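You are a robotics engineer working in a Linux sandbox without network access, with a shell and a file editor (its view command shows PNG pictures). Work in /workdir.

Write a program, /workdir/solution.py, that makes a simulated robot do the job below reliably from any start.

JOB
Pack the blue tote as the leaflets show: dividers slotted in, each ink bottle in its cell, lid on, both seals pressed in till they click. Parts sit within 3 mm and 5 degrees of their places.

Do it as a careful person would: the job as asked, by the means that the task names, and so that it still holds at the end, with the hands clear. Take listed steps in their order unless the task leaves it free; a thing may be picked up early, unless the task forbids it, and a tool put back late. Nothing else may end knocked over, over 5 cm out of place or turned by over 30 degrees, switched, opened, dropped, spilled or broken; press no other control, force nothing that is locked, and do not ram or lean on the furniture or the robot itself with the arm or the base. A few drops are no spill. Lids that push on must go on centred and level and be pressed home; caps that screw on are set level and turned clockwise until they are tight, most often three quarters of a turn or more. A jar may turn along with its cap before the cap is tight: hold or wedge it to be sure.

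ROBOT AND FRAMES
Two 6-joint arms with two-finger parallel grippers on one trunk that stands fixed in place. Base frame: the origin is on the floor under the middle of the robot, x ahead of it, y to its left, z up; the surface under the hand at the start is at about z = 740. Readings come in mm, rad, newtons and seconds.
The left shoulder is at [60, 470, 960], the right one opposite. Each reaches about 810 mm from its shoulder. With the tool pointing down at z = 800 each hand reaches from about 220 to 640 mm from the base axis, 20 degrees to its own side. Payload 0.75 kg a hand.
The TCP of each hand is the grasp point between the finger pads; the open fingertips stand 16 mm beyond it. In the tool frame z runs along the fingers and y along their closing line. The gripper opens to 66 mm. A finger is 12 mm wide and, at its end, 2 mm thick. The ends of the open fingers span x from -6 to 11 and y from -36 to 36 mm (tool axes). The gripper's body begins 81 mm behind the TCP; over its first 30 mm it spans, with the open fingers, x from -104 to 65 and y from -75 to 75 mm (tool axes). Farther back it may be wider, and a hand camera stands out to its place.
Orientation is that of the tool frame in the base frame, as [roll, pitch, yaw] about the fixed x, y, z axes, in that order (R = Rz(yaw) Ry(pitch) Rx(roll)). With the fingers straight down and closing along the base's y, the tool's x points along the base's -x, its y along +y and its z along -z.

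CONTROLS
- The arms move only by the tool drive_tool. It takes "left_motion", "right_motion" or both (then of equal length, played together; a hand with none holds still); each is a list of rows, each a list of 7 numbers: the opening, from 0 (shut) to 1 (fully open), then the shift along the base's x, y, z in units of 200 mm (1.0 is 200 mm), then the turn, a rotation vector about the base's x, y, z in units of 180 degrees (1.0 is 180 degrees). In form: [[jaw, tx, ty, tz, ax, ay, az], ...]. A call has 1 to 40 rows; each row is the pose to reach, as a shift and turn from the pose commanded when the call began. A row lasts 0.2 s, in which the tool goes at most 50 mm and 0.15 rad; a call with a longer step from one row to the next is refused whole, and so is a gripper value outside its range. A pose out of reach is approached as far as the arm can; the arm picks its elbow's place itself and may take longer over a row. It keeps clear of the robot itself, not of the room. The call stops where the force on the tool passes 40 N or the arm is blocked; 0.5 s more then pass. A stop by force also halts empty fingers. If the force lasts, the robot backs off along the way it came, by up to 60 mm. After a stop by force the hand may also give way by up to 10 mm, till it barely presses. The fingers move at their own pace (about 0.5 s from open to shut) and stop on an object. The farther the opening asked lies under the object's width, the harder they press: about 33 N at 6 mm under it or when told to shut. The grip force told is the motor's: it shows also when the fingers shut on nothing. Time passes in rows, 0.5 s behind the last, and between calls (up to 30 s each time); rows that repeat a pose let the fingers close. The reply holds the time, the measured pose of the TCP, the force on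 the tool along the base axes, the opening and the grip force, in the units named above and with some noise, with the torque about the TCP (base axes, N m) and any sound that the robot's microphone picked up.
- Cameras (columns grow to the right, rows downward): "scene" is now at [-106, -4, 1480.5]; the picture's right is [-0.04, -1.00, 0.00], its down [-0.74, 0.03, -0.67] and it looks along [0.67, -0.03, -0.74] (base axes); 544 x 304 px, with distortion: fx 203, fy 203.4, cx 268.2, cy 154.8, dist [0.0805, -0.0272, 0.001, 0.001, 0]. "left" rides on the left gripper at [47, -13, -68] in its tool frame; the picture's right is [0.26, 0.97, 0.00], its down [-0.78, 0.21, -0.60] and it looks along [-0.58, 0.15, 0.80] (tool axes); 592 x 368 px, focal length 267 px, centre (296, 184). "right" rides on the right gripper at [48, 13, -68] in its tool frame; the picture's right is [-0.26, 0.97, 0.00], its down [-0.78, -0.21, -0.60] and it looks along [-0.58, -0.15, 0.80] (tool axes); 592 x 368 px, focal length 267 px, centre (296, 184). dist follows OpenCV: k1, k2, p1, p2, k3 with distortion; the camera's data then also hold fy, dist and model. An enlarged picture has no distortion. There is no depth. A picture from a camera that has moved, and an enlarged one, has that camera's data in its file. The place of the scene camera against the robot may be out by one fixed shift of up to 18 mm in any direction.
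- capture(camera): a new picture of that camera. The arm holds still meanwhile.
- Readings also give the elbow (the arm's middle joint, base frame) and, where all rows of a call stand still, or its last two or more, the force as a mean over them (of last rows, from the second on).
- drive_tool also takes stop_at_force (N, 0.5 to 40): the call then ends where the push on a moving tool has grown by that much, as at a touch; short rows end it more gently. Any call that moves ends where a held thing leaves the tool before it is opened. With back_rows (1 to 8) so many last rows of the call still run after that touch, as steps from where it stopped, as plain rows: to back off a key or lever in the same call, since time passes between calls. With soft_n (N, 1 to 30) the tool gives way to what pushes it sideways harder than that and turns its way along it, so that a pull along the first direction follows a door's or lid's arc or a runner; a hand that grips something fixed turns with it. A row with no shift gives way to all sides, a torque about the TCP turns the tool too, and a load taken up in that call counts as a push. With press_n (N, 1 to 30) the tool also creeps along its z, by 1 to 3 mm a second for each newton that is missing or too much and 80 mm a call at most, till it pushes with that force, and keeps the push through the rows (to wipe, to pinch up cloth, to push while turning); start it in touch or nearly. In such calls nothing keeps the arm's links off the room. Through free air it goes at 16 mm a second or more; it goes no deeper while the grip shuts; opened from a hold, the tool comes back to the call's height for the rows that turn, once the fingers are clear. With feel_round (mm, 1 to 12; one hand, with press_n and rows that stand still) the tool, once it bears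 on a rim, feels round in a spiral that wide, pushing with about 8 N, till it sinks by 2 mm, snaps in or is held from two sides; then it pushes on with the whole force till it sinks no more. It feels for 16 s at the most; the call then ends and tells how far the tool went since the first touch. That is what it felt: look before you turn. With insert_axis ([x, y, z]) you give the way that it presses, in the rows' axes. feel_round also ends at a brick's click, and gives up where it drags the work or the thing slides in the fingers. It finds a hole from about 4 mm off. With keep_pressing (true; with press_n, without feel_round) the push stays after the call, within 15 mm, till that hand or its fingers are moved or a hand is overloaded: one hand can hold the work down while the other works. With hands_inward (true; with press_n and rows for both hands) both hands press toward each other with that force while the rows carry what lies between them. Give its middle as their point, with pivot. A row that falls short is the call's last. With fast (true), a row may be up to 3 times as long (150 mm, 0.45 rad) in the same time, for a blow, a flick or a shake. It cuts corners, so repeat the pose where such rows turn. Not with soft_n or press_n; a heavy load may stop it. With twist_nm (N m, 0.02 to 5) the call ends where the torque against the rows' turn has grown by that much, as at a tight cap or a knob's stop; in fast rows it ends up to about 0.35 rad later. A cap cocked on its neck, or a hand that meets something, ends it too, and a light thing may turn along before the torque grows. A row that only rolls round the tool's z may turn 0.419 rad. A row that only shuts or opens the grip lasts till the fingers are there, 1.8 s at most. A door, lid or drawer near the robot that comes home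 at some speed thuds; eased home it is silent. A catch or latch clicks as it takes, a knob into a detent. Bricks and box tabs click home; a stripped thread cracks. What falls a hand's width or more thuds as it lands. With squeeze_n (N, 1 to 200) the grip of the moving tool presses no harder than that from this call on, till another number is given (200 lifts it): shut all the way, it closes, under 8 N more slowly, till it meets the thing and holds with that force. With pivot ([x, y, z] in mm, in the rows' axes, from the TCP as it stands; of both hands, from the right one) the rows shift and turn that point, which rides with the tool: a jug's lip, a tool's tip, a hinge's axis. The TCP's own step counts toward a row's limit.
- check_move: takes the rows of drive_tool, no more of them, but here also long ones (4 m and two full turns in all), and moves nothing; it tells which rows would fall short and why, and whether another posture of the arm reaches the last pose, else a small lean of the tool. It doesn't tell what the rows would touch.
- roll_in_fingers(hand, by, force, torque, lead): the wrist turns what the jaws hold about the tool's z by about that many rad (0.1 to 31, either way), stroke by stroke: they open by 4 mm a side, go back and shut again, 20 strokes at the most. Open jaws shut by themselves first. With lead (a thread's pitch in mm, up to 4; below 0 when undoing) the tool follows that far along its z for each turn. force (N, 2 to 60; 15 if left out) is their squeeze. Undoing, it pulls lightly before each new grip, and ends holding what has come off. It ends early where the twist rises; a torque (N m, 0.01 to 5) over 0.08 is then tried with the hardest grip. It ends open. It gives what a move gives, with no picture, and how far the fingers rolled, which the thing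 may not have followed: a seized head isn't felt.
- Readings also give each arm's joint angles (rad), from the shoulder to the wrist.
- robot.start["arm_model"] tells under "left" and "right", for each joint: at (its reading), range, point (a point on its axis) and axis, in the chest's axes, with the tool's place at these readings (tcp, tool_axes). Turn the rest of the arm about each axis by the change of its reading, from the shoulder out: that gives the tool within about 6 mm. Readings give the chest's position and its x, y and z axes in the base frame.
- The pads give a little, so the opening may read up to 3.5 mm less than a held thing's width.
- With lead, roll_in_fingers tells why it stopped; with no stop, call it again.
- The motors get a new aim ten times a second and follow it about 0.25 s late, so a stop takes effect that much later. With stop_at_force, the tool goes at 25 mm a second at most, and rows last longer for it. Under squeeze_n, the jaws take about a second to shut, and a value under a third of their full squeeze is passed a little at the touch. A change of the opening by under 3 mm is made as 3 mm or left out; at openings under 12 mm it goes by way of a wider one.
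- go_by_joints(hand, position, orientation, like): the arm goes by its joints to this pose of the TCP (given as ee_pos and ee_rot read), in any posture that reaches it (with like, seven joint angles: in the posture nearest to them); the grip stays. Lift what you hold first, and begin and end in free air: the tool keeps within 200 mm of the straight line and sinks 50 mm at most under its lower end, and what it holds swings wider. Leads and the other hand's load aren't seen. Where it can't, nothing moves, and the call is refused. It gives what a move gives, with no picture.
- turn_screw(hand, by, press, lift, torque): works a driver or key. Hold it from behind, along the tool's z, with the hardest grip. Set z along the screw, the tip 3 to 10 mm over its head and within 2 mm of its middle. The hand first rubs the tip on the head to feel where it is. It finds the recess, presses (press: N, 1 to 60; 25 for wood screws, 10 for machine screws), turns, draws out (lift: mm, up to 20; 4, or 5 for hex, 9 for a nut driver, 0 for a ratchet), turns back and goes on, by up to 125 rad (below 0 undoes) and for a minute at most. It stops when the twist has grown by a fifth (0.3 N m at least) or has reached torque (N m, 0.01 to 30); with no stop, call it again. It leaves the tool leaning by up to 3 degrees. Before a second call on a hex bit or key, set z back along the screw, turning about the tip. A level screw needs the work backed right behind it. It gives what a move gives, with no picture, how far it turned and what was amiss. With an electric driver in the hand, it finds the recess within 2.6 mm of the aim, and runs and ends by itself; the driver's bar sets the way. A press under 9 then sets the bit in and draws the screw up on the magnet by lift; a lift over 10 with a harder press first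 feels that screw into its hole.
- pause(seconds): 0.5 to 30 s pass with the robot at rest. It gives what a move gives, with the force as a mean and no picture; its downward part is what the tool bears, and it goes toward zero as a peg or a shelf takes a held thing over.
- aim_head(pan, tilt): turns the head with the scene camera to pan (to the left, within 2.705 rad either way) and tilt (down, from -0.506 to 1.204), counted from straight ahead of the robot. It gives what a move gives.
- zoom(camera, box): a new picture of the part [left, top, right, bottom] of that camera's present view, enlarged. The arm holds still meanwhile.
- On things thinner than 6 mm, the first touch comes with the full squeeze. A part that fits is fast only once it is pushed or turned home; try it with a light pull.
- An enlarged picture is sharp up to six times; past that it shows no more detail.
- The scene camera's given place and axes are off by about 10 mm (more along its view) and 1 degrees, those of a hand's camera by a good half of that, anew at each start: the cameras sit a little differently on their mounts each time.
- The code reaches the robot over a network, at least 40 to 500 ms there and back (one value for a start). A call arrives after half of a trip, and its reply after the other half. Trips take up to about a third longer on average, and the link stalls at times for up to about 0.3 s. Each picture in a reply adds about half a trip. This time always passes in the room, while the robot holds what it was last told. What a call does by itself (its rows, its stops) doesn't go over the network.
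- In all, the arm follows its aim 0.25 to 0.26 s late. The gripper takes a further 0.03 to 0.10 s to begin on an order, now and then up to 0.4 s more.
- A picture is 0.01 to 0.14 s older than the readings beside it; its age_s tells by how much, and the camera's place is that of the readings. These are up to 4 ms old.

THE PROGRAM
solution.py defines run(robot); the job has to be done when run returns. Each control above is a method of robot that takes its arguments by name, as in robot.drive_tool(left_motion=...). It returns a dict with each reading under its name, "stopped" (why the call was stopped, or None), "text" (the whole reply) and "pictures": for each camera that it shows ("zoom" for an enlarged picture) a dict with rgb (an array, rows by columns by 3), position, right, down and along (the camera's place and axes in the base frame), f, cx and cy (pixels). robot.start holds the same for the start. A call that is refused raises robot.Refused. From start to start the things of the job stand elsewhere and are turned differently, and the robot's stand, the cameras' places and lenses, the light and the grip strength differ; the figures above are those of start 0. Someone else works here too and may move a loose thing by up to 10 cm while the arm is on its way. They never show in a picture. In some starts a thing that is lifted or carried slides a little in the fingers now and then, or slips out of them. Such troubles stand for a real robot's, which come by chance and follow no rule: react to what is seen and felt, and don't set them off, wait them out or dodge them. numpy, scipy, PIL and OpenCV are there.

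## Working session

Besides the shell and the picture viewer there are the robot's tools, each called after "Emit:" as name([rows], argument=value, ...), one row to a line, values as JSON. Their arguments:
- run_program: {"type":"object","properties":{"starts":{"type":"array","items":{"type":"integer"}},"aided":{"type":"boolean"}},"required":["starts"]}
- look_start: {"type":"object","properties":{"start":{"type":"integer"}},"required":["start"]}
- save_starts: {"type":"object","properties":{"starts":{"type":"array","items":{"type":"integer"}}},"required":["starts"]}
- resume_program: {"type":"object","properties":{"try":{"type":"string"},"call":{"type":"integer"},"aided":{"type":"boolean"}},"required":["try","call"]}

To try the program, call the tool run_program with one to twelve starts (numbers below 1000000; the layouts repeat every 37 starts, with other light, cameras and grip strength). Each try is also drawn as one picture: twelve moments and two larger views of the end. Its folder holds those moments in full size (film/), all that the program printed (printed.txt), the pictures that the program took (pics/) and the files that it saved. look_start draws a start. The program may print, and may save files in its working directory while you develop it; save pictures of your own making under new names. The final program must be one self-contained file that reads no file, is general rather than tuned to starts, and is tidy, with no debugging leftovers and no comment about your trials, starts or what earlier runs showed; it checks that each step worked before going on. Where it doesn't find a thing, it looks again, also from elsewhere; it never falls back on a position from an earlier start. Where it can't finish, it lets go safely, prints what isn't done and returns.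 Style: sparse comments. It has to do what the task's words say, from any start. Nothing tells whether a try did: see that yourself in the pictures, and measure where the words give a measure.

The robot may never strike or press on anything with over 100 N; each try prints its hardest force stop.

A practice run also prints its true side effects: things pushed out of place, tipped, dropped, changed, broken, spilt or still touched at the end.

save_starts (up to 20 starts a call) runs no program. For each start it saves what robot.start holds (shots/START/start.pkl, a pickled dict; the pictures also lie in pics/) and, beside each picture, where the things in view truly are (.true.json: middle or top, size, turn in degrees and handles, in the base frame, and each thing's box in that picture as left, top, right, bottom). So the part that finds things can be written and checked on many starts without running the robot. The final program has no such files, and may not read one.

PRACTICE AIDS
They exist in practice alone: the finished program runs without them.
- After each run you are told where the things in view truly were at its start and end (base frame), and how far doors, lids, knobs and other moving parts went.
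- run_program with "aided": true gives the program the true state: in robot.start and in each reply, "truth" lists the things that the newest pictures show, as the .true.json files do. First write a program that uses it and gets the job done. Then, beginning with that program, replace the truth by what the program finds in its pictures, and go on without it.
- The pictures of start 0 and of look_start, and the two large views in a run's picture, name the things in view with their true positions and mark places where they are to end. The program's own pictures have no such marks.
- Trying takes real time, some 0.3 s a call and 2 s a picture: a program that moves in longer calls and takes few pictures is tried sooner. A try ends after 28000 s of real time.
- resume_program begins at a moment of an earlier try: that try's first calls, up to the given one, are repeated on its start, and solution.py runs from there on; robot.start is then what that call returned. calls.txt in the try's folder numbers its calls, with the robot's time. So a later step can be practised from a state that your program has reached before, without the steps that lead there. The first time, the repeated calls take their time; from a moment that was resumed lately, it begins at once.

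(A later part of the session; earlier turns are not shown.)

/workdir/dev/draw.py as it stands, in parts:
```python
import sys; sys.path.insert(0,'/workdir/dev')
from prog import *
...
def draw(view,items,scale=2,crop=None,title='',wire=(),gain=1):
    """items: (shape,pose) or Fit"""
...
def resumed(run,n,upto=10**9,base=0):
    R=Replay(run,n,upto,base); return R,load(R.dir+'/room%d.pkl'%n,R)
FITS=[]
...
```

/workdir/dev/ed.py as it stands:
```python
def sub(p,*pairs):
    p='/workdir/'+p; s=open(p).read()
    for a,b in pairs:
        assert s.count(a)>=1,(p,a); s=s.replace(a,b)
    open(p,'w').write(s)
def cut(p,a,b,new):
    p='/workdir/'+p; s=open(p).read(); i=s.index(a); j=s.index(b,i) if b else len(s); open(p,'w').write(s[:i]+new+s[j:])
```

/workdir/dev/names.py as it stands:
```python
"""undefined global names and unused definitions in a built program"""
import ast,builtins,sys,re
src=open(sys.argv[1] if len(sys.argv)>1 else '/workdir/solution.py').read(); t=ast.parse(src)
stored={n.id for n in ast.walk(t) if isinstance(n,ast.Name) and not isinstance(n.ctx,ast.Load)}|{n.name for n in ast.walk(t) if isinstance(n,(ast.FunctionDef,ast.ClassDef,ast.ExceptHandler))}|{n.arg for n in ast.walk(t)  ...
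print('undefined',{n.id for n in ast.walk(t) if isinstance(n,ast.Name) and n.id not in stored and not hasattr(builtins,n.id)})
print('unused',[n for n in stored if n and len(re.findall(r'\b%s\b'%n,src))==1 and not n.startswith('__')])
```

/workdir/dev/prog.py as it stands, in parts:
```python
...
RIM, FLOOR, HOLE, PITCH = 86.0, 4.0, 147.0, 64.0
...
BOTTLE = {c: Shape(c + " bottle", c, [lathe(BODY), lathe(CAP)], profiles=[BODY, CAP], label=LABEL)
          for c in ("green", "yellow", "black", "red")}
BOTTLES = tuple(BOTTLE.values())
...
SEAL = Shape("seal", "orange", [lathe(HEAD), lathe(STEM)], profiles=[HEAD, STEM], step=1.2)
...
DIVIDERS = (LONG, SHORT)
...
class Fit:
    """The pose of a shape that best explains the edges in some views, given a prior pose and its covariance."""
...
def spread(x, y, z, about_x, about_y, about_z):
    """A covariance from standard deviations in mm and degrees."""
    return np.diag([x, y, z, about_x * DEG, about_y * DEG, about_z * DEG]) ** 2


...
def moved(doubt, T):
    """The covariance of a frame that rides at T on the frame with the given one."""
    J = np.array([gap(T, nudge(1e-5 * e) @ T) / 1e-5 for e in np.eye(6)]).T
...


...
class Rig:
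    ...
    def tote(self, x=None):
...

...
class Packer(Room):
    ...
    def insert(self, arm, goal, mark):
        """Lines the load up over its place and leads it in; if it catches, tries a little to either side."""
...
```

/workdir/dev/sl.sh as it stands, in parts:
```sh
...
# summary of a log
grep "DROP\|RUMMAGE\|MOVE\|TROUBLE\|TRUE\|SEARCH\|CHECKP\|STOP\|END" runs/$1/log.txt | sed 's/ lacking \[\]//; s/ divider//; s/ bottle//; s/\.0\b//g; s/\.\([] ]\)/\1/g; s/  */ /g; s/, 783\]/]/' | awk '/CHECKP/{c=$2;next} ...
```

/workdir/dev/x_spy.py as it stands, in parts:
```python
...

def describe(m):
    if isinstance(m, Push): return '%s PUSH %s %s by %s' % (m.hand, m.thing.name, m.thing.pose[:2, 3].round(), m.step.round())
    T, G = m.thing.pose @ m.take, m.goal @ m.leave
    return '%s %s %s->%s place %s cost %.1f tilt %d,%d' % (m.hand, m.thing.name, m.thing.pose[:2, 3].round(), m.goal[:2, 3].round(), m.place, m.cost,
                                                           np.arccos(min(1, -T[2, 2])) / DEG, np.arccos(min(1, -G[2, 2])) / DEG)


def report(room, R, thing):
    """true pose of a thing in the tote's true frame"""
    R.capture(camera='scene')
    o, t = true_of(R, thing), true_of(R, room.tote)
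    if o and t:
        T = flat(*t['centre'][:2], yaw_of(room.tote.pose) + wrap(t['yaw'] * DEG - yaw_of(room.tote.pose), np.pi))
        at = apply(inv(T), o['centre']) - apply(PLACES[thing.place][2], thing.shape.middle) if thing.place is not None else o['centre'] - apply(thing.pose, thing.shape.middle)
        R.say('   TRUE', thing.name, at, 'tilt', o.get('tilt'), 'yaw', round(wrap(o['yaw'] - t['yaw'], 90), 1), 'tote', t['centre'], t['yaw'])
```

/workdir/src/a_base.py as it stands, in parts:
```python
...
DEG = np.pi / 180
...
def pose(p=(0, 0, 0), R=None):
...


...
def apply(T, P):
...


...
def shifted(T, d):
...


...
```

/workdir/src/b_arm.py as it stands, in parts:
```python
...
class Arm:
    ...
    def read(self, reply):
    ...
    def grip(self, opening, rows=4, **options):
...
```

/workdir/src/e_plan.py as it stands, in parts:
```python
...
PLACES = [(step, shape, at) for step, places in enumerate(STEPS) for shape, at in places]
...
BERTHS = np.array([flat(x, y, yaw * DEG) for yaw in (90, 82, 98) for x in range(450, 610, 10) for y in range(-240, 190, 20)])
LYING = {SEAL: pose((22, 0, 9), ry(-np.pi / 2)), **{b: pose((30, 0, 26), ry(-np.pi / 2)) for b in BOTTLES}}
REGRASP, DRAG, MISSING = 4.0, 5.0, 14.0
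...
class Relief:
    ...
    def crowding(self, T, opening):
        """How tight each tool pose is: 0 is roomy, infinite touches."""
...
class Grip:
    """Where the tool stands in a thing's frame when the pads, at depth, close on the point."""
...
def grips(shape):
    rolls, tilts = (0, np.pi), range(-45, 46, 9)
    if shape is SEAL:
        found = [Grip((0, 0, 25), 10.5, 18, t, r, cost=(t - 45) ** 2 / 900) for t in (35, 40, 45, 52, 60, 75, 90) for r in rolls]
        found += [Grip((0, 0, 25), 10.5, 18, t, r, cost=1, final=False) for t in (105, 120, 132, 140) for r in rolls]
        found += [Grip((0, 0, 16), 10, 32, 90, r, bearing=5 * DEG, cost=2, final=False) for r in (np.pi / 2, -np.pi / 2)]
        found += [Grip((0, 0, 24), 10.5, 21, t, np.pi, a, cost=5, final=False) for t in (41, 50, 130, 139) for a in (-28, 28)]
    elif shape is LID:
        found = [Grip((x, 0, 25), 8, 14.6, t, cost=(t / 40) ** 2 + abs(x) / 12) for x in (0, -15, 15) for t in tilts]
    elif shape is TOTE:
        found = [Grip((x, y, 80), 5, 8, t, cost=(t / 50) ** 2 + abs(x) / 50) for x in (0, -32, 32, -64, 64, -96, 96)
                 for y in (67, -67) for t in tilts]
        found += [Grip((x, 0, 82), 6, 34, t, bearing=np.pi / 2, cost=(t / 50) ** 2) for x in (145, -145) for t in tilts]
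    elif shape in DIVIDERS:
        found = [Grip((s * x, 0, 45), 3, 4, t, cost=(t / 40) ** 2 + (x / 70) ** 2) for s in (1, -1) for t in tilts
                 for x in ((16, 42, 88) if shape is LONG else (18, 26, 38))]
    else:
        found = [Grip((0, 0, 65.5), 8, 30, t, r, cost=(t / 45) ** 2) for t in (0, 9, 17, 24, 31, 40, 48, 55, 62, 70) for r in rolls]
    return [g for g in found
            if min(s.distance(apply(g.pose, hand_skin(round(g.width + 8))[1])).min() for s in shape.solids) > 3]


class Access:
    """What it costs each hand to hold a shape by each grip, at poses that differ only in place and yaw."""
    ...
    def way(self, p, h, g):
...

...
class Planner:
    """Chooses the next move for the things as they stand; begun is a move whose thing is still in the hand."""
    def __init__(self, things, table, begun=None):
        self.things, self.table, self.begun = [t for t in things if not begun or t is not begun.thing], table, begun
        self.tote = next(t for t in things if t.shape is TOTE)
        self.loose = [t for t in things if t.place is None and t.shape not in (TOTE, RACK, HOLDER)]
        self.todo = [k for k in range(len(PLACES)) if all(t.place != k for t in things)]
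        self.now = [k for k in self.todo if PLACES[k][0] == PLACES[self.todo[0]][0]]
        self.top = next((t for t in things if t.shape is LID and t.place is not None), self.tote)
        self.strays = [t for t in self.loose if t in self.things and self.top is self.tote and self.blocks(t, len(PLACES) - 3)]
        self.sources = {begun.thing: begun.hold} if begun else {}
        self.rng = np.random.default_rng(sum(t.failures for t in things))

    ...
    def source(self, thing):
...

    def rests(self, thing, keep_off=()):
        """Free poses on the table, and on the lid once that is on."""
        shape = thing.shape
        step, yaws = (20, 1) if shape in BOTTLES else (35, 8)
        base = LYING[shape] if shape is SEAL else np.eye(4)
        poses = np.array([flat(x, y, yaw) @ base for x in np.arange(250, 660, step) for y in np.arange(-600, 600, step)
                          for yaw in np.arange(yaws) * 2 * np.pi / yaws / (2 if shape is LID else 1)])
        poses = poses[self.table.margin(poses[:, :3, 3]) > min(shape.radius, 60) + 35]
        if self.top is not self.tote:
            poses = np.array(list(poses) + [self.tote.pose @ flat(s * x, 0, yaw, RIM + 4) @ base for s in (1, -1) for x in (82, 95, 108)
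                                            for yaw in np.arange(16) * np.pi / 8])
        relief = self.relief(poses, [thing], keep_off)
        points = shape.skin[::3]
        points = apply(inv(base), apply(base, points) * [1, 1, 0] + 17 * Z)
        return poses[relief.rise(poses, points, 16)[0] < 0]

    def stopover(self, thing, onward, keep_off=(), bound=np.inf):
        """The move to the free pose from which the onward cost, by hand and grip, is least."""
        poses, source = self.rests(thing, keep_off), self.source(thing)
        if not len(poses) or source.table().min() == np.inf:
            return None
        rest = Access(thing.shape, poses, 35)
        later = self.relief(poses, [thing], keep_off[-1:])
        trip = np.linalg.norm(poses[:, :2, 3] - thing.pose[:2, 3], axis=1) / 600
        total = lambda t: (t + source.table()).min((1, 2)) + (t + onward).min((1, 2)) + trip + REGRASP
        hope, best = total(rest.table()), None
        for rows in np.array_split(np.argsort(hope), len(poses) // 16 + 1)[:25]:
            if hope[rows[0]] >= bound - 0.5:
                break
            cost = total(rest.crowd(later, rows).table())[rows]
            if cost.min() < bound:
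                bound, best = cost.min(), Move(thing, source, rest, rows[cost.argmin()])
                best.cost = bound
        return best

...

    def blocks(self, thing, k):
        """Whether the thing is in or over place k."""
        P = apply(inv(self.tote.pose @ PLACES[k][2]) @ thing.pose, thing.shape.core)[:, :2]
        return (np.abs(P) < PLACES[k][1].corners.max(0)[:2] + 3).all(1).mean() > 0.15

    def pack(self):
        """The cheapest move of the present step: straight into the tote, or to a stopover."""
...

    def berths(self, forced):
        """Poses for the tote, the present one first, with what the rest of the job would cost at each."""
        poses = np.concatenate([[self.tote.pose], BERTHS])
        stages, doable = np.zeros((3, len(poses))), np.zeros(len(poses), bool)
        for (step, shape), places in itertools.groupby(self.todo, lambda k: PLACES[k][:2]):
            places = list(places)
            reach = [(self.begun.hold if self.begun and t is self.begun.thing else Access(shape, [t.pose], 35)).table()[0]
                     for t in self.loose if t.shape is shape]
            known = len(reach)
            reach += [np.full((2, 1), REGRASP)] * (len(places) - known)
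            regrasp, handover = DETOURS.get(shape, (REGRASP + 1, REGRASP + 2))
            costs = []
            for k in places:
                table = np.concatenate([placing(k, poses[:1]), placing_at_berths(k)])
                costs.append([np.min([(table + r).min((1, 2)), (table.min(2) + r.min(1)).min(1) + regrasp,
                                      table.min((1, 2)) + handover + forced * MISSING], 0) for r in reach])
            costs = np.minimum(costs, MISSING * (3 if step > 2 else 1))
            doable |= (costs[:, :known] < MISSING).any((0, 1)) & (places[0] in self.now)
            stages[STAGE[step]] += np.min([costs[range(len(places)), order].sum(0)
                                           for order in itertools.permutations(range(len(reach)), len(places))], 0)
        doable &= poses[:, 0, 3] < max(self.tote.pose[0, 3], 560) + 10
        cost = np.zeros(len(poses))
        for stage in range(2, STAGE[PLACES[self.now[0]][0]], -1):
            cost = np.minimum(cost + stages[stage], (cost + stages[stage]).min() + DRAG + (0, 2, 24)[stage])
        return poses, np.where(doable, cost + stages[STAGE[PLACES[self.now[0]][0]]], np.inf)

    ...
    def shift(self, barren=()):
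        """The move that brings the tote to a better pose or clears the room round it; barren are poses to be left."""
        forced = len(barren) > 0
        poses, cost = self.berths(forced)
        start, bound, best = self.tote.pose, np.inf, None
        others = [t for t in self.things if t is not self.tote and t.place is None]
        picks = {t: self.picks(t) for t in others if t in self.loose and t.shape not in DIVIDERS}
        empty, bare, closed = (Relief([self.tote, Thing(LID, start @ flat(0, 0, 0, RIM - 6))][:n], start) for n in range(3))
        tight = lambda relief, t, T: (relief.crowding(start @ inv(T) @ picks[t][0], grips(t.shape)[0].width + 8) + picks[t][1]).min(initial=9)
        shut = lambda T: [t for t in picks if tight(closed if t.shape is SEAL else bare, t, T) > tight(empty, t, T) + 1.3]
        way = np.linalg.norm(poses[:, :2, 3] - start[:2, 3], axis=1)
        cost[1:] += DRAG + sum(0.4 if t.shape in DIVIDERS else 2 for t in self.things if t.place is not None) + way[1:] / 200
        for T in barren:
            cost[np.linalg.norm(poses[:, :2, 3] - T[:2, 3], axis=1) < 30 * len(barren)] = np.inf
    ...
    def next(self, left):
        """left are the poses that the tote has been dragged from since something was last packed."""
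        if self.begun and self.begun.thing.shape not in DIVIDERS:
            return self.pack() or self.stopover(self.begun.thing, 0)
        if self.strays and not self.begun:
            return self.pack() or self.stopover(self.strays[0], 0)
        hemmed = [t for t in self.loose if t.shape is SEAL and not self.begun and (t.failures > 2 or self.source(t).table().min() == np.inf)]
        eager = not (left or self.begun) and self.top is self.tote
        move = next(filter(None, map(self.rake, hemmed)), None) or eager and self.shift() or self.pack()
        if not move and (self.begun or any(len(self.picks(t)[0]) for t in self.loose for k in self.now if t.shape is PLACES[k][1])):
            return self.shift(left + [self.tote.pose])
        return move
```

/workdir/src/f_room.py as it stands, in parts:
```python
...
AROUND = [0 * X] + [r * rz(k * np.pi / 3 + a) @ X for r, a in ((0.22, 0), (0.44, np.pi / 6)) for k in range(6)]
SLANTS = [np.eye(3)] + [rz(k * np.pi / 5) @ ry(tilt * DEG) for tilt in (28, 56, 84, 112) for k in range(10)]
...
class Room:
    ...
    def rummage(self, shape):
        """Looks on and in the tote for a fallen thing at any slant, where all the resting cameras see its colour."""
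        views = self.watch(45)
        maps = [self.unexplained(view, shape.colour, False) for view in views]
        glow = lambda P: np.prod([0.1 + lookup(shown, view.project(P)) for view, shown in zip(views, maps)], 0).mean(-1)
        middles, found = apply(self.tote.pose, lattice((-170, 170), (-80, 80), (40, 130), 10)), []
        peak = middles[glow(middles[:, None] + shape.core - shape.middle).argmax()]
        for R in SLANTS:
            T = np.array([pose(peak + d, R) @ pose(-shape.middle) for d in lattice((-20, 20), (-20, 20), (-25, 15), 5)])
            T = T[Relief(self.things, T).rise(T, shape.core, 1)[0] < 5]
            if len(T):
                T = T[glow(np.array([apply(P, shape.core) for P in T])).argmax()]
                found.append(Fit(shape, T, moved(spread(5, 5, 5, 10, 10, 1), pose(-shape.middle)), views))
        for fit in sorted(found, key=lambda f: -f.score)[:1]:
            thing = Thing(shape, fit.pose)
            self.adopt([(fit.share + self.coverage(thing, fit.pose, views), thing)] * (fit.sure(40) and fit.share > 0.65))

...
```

```bash
cd /workdir; python - <<'E'
import sys; sys.path.insert(0,'/workdir/dev')
from ed import *
sub('src/e_plan.py',
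('''for t in (0, 9, 17, 24, 31, 40, 48, 55, 62, 70) for r in rolls]
''','''for t in (0, 9, 17, 24, 31, 40, 48, 55, 62, 70) for r in rolls]
        found += [Grip((0, 0, 28), 11, 52, t, r, cost=5, final=False) for t in (72, 90, 108) for r in rolls]
'''),
('''        self.strays = [t for t in self.loose if t in self.things and self.top is self.tote and self.blocks(t, len(PLACES) - 3)]
''','''        self.strays = [t for t in self.loose if t in self.things and self.top is self.tote and self.astray(t)]
'''),
('''    def rests(self, thing, keep_off=()):
        """Free poses on the table, and on the lid once that is on."""
        shape = thing.shape
        step, yaws = (20, 1) if shape in BOTTLES else (35, 8)
        base = LYING[shape] if shape is SEAL else np.eye(4)
''','''    def rests(self, thing, keep_off, lying):
        """Free poses on the table, and on the lid once that is on."""
        shape = thing.shape
        step, yaws = (20, 1) if shape in BOTTLES and not lying else (35, 8)
        base = LYING[shape] if lying else np.eye(4)
'''),
('''    def stopover(self, thing, onward, keep_off=(), bound=np.inf):''','''    def stopover(self, thing, onward, keep_off=(), bound=np.inf, lying=False):'''),
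('''self.rests(thing, keep_off), self.source(thing)''','''self.rests(thing, keep_off, lying or thing.shape is SEAL), self.source(thing)'''),
('''    def blocks(self, thing, k):''','''    def astray(self, thing):
        """Whether the thing is in or on the tote."""
        x, y, z = np.abs(apply(inv(self.tote.pose) @ thing.pose, thing.shape.middle))
        return x < 134 and y < 70 or x < 185 and y < 95 and z > RIM

    def blocks(self, thing, k):'''),
('''    def berths(self, forced):
        """Poses for the tote, the present one first, with what the rest of the job would cost at each."""
        poses = np.concatenate([[self.tote.pose], BERTHS])
''','''    def unload(self, thing):
        """The move that sets the thing down anywhere; a bottle that cannot be stood up is laid down."""
        onward = [0 if grip.final else REGRASP for grip in grips(thing.shape)]
        return self.stopover(thing, onward) or thing.shape in BOTTLES and self.stopover(thing, onward, lying=True)

    def retrieval(self, stray, poses):
        """What it would cost to take the stray thing with the tote at each pose."""
        access, relief = Access(stray.shape, poses @ inv(self.tote.pose) @ stray.pose, 35), self.relief(stray.pose, [stray])
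        tight = [relief.crowding(stray.pose @ way[None], access.grips[g].width + 8)[0] for way, g in zip(access.ways, access.grip)]
        return 2 * (access.cost + tight).min((0, 2), initial=np.inf)

    def outlook(self, poses, forced):
        """What the rest of the job would cost with the tote at its present pose and at each berth."""
'''),
('''        return poses, np.where(doable,''','''        return np.where(doable,'''),
('''        forced = len(barren) > 0
        poses, cost = self.berths(forced)
''','''        poses = np.concatenate([[self.tote.pose], BERTHS])
        cost = self.retrieval(self.strays[0], poses) if self.strays else self.outlook(poses, len(barren) > 0)
'''),
('''if t is not self.tote and t.place is None]''','''if t is not self.tote and t.place is None and t not in self.strays]'''),
('''            return self.pack() or self.stopover(self.begun.thing, 0)
        if self.strays and not self.begun:
            return self.pack() or self.stopover(self.strays[0], 0)
''','''            return self.pack() or self.unload(self.begun.thing)
        if self.strays and not self.begun:
            return self.pack() or self.strays[0].shape not in DIVIDERS and self.unload(self.strays[0]) or self.shift(left + [self.tote.pose])
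'''))
sub('src/f_room.py',
('''        for R in SLANTS:''','''        doubt = moved(spread(5, 5, 5, 10, 10, 1), pose(-shape.middle))
        for R in SLANTS:'''),
('''Fit(shape, T, moved(spread(5, 5, 5, 10, 10, 1), pose(-shape.middle)), views))
        for fit in sorted(found, key=lambda f: -f.score)[:1]:
''','''Fit(shape, T, doubt, views))
        for rough in sorted(found, key=lambda f: -f.score)[:1]:
            fit = max((Fit(shape, shifted(rough.pose, shape.radius * d), doubt, views) for d in AROUND), key=lambda f: f.score)
'''))
E
python dev/build.py; python dev/names.py; cat > /tmp/t9.py <<'E'
exec(open('/workdir/dev/draw.py').read())
import re,time
src=open('/workdir/dev/x_spy.py').read(); exec(src[src.index('def describe'):src.index('def report')])
cases=[]
for d in sorted(glob.glob('/workdir/runs/039_*')):
    txt=open(d+'/log.txt').read()
    for m in re.finditer(r'DROP (\w+).*\n(?:.*\n)*?RUMMAGE (\d+) .*true (.*)',txt): cases.append((os.path.basename(d),int(m.group(2)),m.group(1),m.group(3)))
for run,n,c,true in cases[int(sys.argv[1])::2]:
    R,room=resumed(run,n); before=list(room.things); FITS.clear(); t0=time.process_time()
    room.rummage(BOTTLE[c]); new=[t for t in room.things if t not in before]
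    f=max(FITS[3:],key=lambda f:f.score); t1=time.process_time()
    txt='%s %d %s %.2f %d %s %d true %s cpu %d'%(run[-3:],n,c,f.share,len(new),apply(f.pose,f.shape.middle).round(),np.arccos(min(1,f.pose[2,2]))/DEG,true,t1-t0)
    if new:
        m=Planner(room.things,room.table).next([]); txt+=' | '+(describe(m)+' w%d lying %d'%(m.width,m.goal[2,2]<.5) if m else 'NONE')+' cpu %d'%(time.process_time()-t1)
    print(txt.replace(' bottle','').replace('.0',''),flush=True)
E
(python /tmp/t9.py 0 > /tmp/o0.txt 2>&1 &); python /tmp/t9.py 1 > /tmp/o1.txt 2>&1; sleep 20; sort /tmp/o0.txt /tmp/o1.txt
```

```text
undefined set()
unused []
425 412 red 0.96 1 [438. 101. 816.] 37 true [([442, 98, 815], 37)] cpu 14 | left red [460.  98.]->[490. 240.] place None cost 4.4 tilt 28,8 w30 lying 0 cpu 0
425 558 yellow 0.99 1 [483.  56. 833.] 0 true [([486, 53, 832], 0)] cpu 16 | left yellow [483.  56.]->[530. 200.] place None cost 4.5 tilt 16,17 w30 lying 0 cpu 0
425 707 yellow 0.97 1 [507.  80. 805.] 72 true [([510, 76, 805], 72)] cpu 13 | NONE cpu 0
427 450 yellow 0.94 1 [470.  15. 816.] 37 true [([468, 19, 815], 37)] cpu 14 | left yellow [491.  12.]->[370. 180.] place None cost 4.4 tilt 28,8 w30 lying 0 cpu 1
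427 616 yellow 0.59 0 [551. 132. 801.] 23 true [([556, 138, 780], 0)] cpu 14
427 741 black 0.92 1 [478. 179. 863.] 0 true [([475, 183, 862], 0)] cpu 14 | left black [478. 180.]->[538.   4.] place 8 cost 1.3 tilt 40,39 w30 lying 0 cpu 0
427 910 green 0.98 1 [474. -13. 806.] 73 true [([472, -9, 805], 73)] cpu 13 | NONE cpu 0
429 377 red 0.96 1 [415. 105. 781.] 0 true [([416, 104, 780], 0)] cpu 11 | left red [415. 105.]->[414. 110.] place 11 cost 1.1 tilt 0,0 w30 lying 0 cpu 0
429 502 green 0.97 1 [423. 143. 863.] 0 true [([424, 142, 862], 0)] cpu 15 | left green [423. 143.]->[439. -82.] place 5 cost 3.4 tilt 39,39 w30 lying 0 cpu 0
429 629 black 0.94 1 [451.  64. 822.] 90 true [([452, 62, 821], 90)] cpu 15 | NONE cpu 0
431 477 black 0.87 1 [560. 155. 806.] 73 true [([556, 157, 805], 73)] cpu 15 | left black [595. 152.]->[555.  24.] place 8 cost 3.7 tilt 33,39 w30 lying 0 cpu 0
431 616 red 0.97 1 [525. 114. 833.] 0 true [([521, 116, 832], 0)] cpu 16 | left red [525. 114.]->[505. 160.] place 11 cost 1.7 tilt 31,30 w30 lying 0 cpu 0
431 747 yellow 0.95 1 [568. 141. 806.] 72 true [([564, 144, 805], 73)] cpu 16 | NONE cpu 0
433 432 black 0.90 1 [509. -17. 801.] 61 true [([512, -20, 800], 61)] cpu 16 | right black [508.  15.]->[ 470. -240.] place None cost 5.4 tilt 30,30 w30 lying 0 cpu 0
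433 608 green 0.97 1 [573.  56. 816.] 37 true [([577, 53, 815], 37)] cpu 17 | left green [551.  56.]->[450. 220.] place None cost 8.8 tilt 32,70 w30 lying 0 cpu 1
433 857 yellow 0.98 1 [585. 299. 861.] 21 true [([589, 295, 859], 22)] cpu 17 | left yellow [585. 312.]->[520. 154.] place 7 cost 0.6 tilt 5,23 w30 lying 0 cpu 0
433 995 green 0.90 1 [552. 255. 824.] 109 true [([556, 251, 822], 109)] cpu 18 | left green [552. 289.]->[404. 359.] place None cost 10.3 tilt 20,0 w52 lying 1 cpu 9
435 427 black 0.88 1 [ 471. -243.  801.] 62 true [([468, -241, 801], 62)] cpu 17 | right black [ 472. -211.]->[ 532. -235.] place 8 cost 2.1 tilt 31,30 w30 lying 0 cpu 0
435 560 red 0.93 1 [ 462. -165.  820.] 47 true [([460, -163, 818], 48)] cpu 15 | right red [ 483. -182.]->[ 531. -300.] place 10 cost 0.3 tilt 38,8 w30 lying 0 cpu 0
435 765 black 0.90 1 [ 469. -111.  781.] 1 true [([467, -109, 780], 0)] cpu 11 | right black [ 468. -112.]->[ 467. -171.] place 9 cost 0.2 tilt 1,0 w30 lying 0 cpu 0
435 979 yellow 0.99 1 [ 472. -243.  801.] 61 true [([469, -241, 800], 61)] cpu 17 | right yellow [ 472. -212.]->[ 470. -420.] place None cost 5 tilt 30,30 w30 lying 0 cpu 1
437 1089 green 0.61 0 [353. 223. 764.] 97 true [([350, 229, 766], 90)] cpu 13
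437 507 black 0.91 1 [447. 162. 815.] 37 true [([442, 165, 815], 38)] cpu 15 | left black [447. 140.]->[510.  28.] place 8 cost 0.6 tilt 6,30 w30 lying 0 cpu 0
437 636 yellow 0.98 1 [442. 146. 857.] 11 true [([437, 150, 857], 12)] cpu 17 | left yellow [434. 146.]->[445.  29.] place 7 cost 0.4 tilt 14,23 w30 lying 0 cpu 0
437 768 yellow 0.61 0 [506.  90. 799.] 20 true [([508, 95, 780], 0)] cpu 14
437 907 black 0.86 1 [450. -40. 815.] 37 true [([447, -36, 815], 37)] cpu 13 | left black [451. -18.]->[390. 240.] place None cost 7.7 tilt 33,70 w30 lying 0 cpu 0
439 418 red 0.93 1 [427. 185. 816.] 36 true [([425, 188, 815], 37)] cpu 15 | left red [427. 164.]->[330. 180.] place None cost 4.3 tilt 36,0 w30 lying 0 cpu 0
439 578 green 0.96 1 [431. 150. 854.] 0 true [([430, 153, 853], 0)] cpu 14 | left green [432. 150.]->[427. -12.] place 5 cost 0.9 tilt 17,16 w30 lying 0 cpu 0
439 717 yellow 0.96 1 [437.  63. 812.] 89 true [([436, 66, 811], 90)] cpu 16 | left yellow [416.  33.]->[334. 429.] place None cost 10.7 tilt 17,18 w52 lying 1 cpu 2
```

```bash
cd /workdir && ls && ls bak && wc -l src/*.py && ls tries 2>/dev/null | tail -5; ls -d */ 
```

```text
bak
dev
pics
runs
shots
solution.py
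src
start0
src_0120
src_0235
v10
v11
v12
v13
v14
v7
v8
v9
   200 src/a_base.py
   145 src/b_arm.py
   193 src/c_shapes.py
   268 src/d_see.py
   425 src/e_plan.py
   480 src/f_room.py
   341 src/g_work.py
  2052 total
bak/
dev/
pics/
runs/
shots/
src/
start0/
```

```bash
cd /workdir && cat src/a_base.py src/b_arm.py
```

```text
"""Packs the blue tote: dividers, ink bottles, lid and seals.

Poses are 4x4 matrices in the base frame (mm). Every part is located by fitting its known
shape to the edges in a picture; the same fits calibrate the arms and the cameras.
"""
import contextlib
import copy
import functools
import itertools
import re

import cv2
import numpy as np
from numpy.linalg import inv
from scipy.spatial import ConvexHull
from scipy.spatial.transform import Rotation

TABLE = 740.0
HANDS = ("left", "right")
SIDE, OTHER = {"left": -1, "right": 1}, {"left": "right", "right": "left"}
X, Y, Z = np.eye(3)
DEG = np.pi / 180


class Trouble(Exception):
    """A step did not work."""


def must(done, otherwise):
    if not done:
        raise Trouble(otherwise)


# ---------------------------------------------------------------- geometry

def rx(a):
    c, s = np.cos(a), np.sin(a)
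    return np.array([[1, 0, 0], [0, c, -s], [0, s, c]])


def ry(a):
    c, s = np.cos(a), np.sin(a)
    return np.array([[c, 0, s], [0, 1, 0], [-s, 0, c]])


def rz(a):
    c, s = np.cos(a), np.sin(a)
    return np.array([[c, -s, 0], [s, c, 0], [0, 0, 1]])


def turn(v):
    return cv2.Rodrigues(np.array(v, float))[0]


def rotvec(R):
    v = 0.5 * np.array([R[2, 1] - R[1, 2], R[0, 2] - R[2, 0], R[1, 0] - R[0, 1]])
    s, c = np.linalg.norm(v), (np.trace(R) - 1) / 2
    if c < -0.9:
        return Rotation.from_matrix(R).as_rotvec()
    return v * (np.arctan2(s, c) / s if s > 1e-12 else 1)


def pose(p=(0, 0, 0), R=None):
    T = np.eye(4)
    T[:3, 3] = p
    if R is not None:
        T[:3, :3] = R
    return T


def flat(x, y, yaw, z=TABLE):
    return pose((x, y, z), rz(yaw))


def apply(T, P):
    return np.asarray(P, float) @ T[:3, :3].T + T[:3, 3]


def nudge(v):
    return pose(v[:3], turn(v[3:]))


def gap(A, B):
    """The shift and turn, in A's axes, that lead from A to B."""
    D = inv(A) @ B
    return np.r_[D[:3, 3], rotvec(D[:3, :3])]


def shifted(T, d):
    return pose(d) @ T


def yaw_of(T):
    return np.arctan2(T[1, 0], T[0, 0])


def wrap(a, period=2 * np.pi):
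    return (a + period / 2) % period - period / 2


def unit(v):
    v = np.asarray(v, float)
    return v / (np.linalg.norm(v, axis=-1, keepdims=True) + 1e-12)


def norm(v):
    return float(np.linalg.norm(v))


# ---------------------------------------------------------------- arm kinematics

SHOULDER = {"left": np.array([60.0, 470, 960]), "right": np.array([60.0, -470, 960])}
UPPER, FORE, HAND = float(np.hypot(60, 300)), 300.0, 199.8
CRANK = float(np.arctan2(60, 300))
TOOL_AXES = np.array([[0, 0, 1.0], [0, 1, 0], [-1, 0, 0]])
DOWN = np.diag([-1.0, 1, -1])
LOW = np.array([-2.0, -1.2, 0.2, -2.2, 0.2, -2.85])
HIGH = np.array([2.0, 1.19, 2.7, 2.2, 2.08, 2.85])


def links(hand, q):
    """Elbow, wrist and tool pose at the joint angles q."""
    side = SIDE[hand]
    base = rz(side * q[0])
    elbow = SHOULDER[hand] + base @ ry(q[1]) @ [60.0, 0, 300]
    fore = base @ ry(q[1] + q[2] - np.pi / 2)
    wrist = elbow + FORE * fore[:, 0]
    R = fore @ rx(side * q[3]) @ ry(q[4]) @ rx(side * q[5])
    return elbow, wrist, pose(wrist + HAND * R[:, 0], R @ TOOL_AXES)


def forward(hand, q):
    return links(hand, q)[2]


def inverses(hand, T):
    """Joint angles for a stack of tool poses, and how far the wrist lies from the shoulder."""
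    side = SIDE[hand]
    d = T[:, :3, 3] - HAND * T[:, :3, 2] - SHOULDER[hand].astype(T.dtype)
    span = np.sqrt(np.einsum("ij,ij->i", d, d))
    r = np.clip(span, 50, UPPER + FORE - 0.1)
    azimuth, rise = np.arctan2(d[:, 1], d[:, 0]), np.arctan2(d[:, 2], np.hypot(d[:, 0], d[:, 1]))
    q1 = np.pi / 2 - CRANK - rise - np.arccos((UPPER ** 2 + r ** 2 - FORE ** 2) / (2 * UPPER * r))
    pitch = np.arccos((FORE ** 2 + r ** 2 - UPPER ** 2) / (2 * FORE * r)) - rise
    ca, sa, cp, sp = np.cos(azimuth), np.sin(azimuth), np.cos(pitch), np.sin(pitch)
    fore = np.stack([ca * cp, sa * cp, -sp, -sa, ca, 0 * ca, ca * sp, sa * sp, cp], 1).reshape(-1, 3, 3)
    M = fore @ T[:, :3, :3]
    return np.c_[side * azimuth, q1, np.pi / 2 - q1 + pitch, side * np.arctan2(M[:, 1, 2], -M[:, 2, 2]),
                 np.arccos(np.clip(M[:, 0, 2], -1, 1)), side * np.arctan2(M[:, 0, 1], -M[:, 0, 0])], span


def inverse(hand, T):
    q, span = inverses(hand, T[None])
    return q[0] if span[0] < UPPER + FORE - 1 else None


def strain(hand, T):
    """How badly each pose suits the arm: 0 is at ease, infinite is out of reach."""
    d = T[:, :3, 3] - HAND * T[:, :3, 2] - SHOULDER[hand]
    near, cost = np.einsum("ij,ij->i", d, d) < 597 ** 2, np.full(len(T), np.inf, np.float32)
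    q, span = inverses(hand, T[near].astype(np.float32))
    limits = np.maximum(0, [(span - 540) / 40, (q[:, 1] - 1.12) / 0.045, (0.4 - q[:, 4]) / 0.15])
    ease = (limits ** 2).sum(0) + 0.15 * q[:, 3] ** 2 + 0.03 * q[:, 5] ** 2
    cost[near] = np.where(((q > LOW) & (q < HIGH)).all(1), ease, np.inf)
    return cost


def within_reach(hand, T, span=585):
    d = T[:3, 3] - HAND * T[:3, 2] - SHOULDER[hand]
    return shifted(T, -unit(d) * max(0, norm(d) - span))


def leaning(bearing, tilt, roll=0.0):
    """The tool points down, tilted towards the bearing; unrolled, its camera is underneath."""
    return rz(bearing) @ ry(-tilt) @ DOWN @ rz(roll)


def bearing_of(hand, p):
    return np.arctan2(p[1] - SHOULDER[hand][1], p[0] - SHOULDER[hand][0])


def jacobian(hand, q):
    """How the tool shifts and turns, in its own axes, with each joint."""
    T = forward(hand, q)
    return np.array([gap(T, forward(hand, q + 1e-5 * e)) / 1e-5 for e in np.eye(6)]).T


def loads(hand, q, extra=0.0):
    """Gravity's torque on each joint, in units of that on a level, stretched shoulder."""
    elbow, wrist, T = links(hand, q)
    side, shoulder = SIDE[hand], SHOULDER[hand]
    base = rz(side * q[0])
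    fore = base @ ry(q[1] + q[2] - np.pi / 2)
    grip = T[:3, 3] - 110 * T[:3, 2] - 10 * T[:3, 0]
    masses = [(0.7, 0.3 * shoulder + 0.7 * elbow, 1), (0.75, (elbow + wrist) / 2, 2),
              (0.8, grip, 5), (extra, T[:3, 3], 5)]
    joints = [(shoulder, side * Z), (shoulder, base[:, 1]), (elbow, base[:, 1]), (wrist, side * fore[:, 0]),
              (wrist, (fore @ rx(side * q[3]))[:, 1]), (wrist, side * T[:3, 2])]
    return np.array([sum(m * (a[1] * (p[0] - o[0]) - a[0] * (p[1] - o[1])) for m, p, last in masses if j <= last)
                     for j, (o, a) in enumerate(joints)]) / 1000


# ---------------------------------------------------------------- one arm

SAG = np.array([0, 30, 24, 110, 90, 0]) * 1e-3
PLAY = np.array([4.4, 10.8, 7.5, 2.8, 3.4, 4.5]) * 1e-3
CLOSE = np.array([0.8, 1.0, 1.5, 2.5, 2.5, 4]) * 1e-3
WANDER = np.array([0.6] * 3 + [0.002] * 3)
READING = np.array([0.1] * 3 + [0.0006] * 3)
LIMITS = np.array([[-3.0, -1.7, 0.06, -3.0, 0.1, -3.04], [3.0, 1.21, 3.0, 3.0, 2.17, 3.04]])
OPEN = 66.0


def told(reply, hand):
    return pose(reply[hand + "_ee_pos"], Rotation.from_euler("xyz", reply[hand + "_ee_rot"]).as_matrix())


def euler(T):
    return [float(a) for a in Rotation.from_matrix(T[:3, :3]).as_euler("xyz")]


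def line(A, B, step=6.0):
    d, w = B[:3, 3] - A[:3, 3], rotvec(B[:3, :3] @ A[:3, :3].T)
    n = int(max(norm(d) / step, norm(w) * 400 / step)) + 1
    return [pose(A[:3, 3] + d * t, turn(w * t) @ A[:3, :3]) for t in np.arange(1, n + 1) / n]


class Arm:
    """Each joint sags under its load and lags by its play; both are learnt and commanded ahead."""

    def __init__(self, robot, hand):
        self.robot, self.hand = robot, hand
        self.offset = np.zeros(6)
        self.jaw, self.load, self.snapped = OPEN, 0.0, False
        self.give = np.c_[SAG, PLAY, np.zeros(6)]
        self.doubt = np.array([np.diag([0.2 * s, 0.25 * p, 0.002]) ** 2 for s, p in zip(SAG, PLAY)])
        self.read(robot.start)
        self.aim, self.adrift = self.q - self.sag(self.q), True

    def read(self, reply):
        q = np.delete(np.array(reply[self.hand + "_joint angles"], float), 2)
        J = jacobian(self.hand, q) / READING[:, None]
        self.q = q + np.linalg.solve(J.T @ J + np.eye(6) / 0.001 ** 2, J.T @ (gap(forward(self.hand, q), told(reply, self.hand)) / READING))
        self.width = float(reply[self.hand + "_gripper_width"])
        self.force = np.array(reply[self.hand + "_ft_force"], float)
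        self.text = reply["text"]
        for sound in re.findall("snap|click|pop", str(reply.get("heard"))):
            self.snapped = sound != "pop"

    def tool(self):
        return forward(self.hand, self.q + self.offset)

    def joints(self, T):
        q = inverse(self.hand, T)
        must(q is not None, "a pose is out of reach")
        return np.clip(q - self.offset, LIMITS[0], LIMITS[1])

    def sag(self, q):
        return self.give[:, 0] * loads(self.hand, q, self.load) + self.give[:, 2]

    def home(self, q):
        """Goes to q by the joints, which also makes the commanded pose known again."""
        aim = q - self.sag(q)
        T = forward(self.hand, aim)
        self.read(self.robot.go_by_joints(hand=self.hand, position=[float(v) for v in T[:3, 3]], orientation=euler(T),
                                          like=[float(a) for a in np.insert(aim, 2, 0)]))
        self.aim, self.adrift = aim, False

    def send(self, aims, **options):
        """Plays joint commands as rows; tells whether they all ran."""
        rows, last, before = [], self.aim, forward(self.hand, self.aim)
        for aim in aims:
            T = forward(self.hand, aim)
            d = gap(before, T)
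            n = int(max(norm(d[:3]) / 44, norm(d[3:]) / 0.13)) + 1
            rows += [last + (aim - last) * (i + 1) / n for i in range(n)]
            last, before = aim, T
        for i in range(0, len(rows), 40):
            origin, motion = forward(self.hand, self.aim), []
            for aim in rows[i:i + 40]:
                T = forward(self.hand, aim)
                step = np.r_[(T[:3, 3] - origin[:3, 3]) / 200, rotvec(T[:3, :3] @ origin[:3, :3].T) / np.pi]
                motion.append([self.jaw / OPEN] + [float(v) for v in step])
            reply = self.robot.drive_tool(**{self.hand + "_motion": motion}, **options)
            self.read(reply)
            if reply["stopped"] or "out of reach" in self.text:
                self.aim, self.adrift = self.q - ("measured one" not in str(reply["stopped"])) * self.sag(self.q), True
                return False
            self.aim = aim
        return True

    def follow(self, path, learn=True, hold=2):
        """Leads the joints through path, one point a row, and ends with the play relaxed."""
        start, mark, way, aims = self.q, self.q.copy(), np.zeros(6), []
        for i, q in enumerate(path):
            ahead = path[min(i + 1, len(path) - 1)]
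            moving = np.abs(ahead - mark) > CLOSE
            way = np.where(moving, np.sign(ahead - mark), way)
            mark = np.where(moving, ahead, mark)
            if i == 0:
                aims.append(start - self.sag(start) + 0.8 * way * self.give[:, 1])
            aims.append(q - self.sag(q) + way * self.give[:, 1])
        end, peak = path[-1], aims[-1]
        if not self.send(aims + [peak] * hold + [end - self.sag(end)]):
            return False
        if learn and not self.adrift:
            noise = 1e-6 + ((np.linalg.pinv(jacobian(self.hand, end)) * WANDER) ** 2).sum(1)
            for j in np.flatnonzero(np.abs(end - start) > 0.015):
                row = np.array([loads(self.hand, end, self.load)[j], -way[j], 1])
                P = self.doubt[j] + np.diag([0, 0.03 * PLAY[j], 2e-4]) ** 2
                gain = P @ row / (row @ P @ row + noise[j])
                self.give[j] += gain * np.clip(self.q[j] - peak[j] - row @ self.give[j], -0.008, 0.008)
                self.doubt[j] = P - np.outer(gain, row @ P)
        return True

    def swing(self, *goals, pace=30.0):
        """Through joint positions, in free air."""
        path, q = [], self.q
        for goal in goals:
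            poses = [forward(self.hand, q + (goal - q) * t) for t in np.linspace(0, 1, 5)]
            steps = [gap(a, b) for a, b in zip(poses, poses[1:])]
            n = int(sum(max(norm(d[:3]), 300 * norm(d[3:])) for d in steps) / pace * 1.3) + 2
            t = np.arange(1, n + 1) / n
            path += [q + (goal - q) * s for s in 0.5 * t + 0.25 * (1 - np.cos(np.pi * t))]
            q = goal
        return self.follow(path)

    def slide(self, T, step=6.0, learn=True):
        """Straight to the tool pose T."""
        return self.follow([self.joints(P) for P in line(self.tool(), T, step)], learn)

    def settle(self, T, within=0.7, tries=6, point=(0, 0, 0), learn=True):
        """Corrects till the given point of the tool is where T has it; height counts half."""
        goal, extra = self.joints(T), np.zeros(6)
        for i in range(tries + 1):
            miss = apply(self.tool(), point) - apply(T, point)
            if i == tries or norm(miss * [1, 1, 0.5]) < within * (1 + 0.1 * i) and norm(gap(T, self.tool())[3:]) < 0.015:
                return miss
            self.follow([goal + extra], learn, hold=1)
            extra += 0.25 * (goal - self.q)

    def grip(self, opening, rows=4, **options):
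        self.jaw = float(np.clip(opening, 0, OPEN))
        self.send([self.aim] * rows, **options)
        return self.width
```

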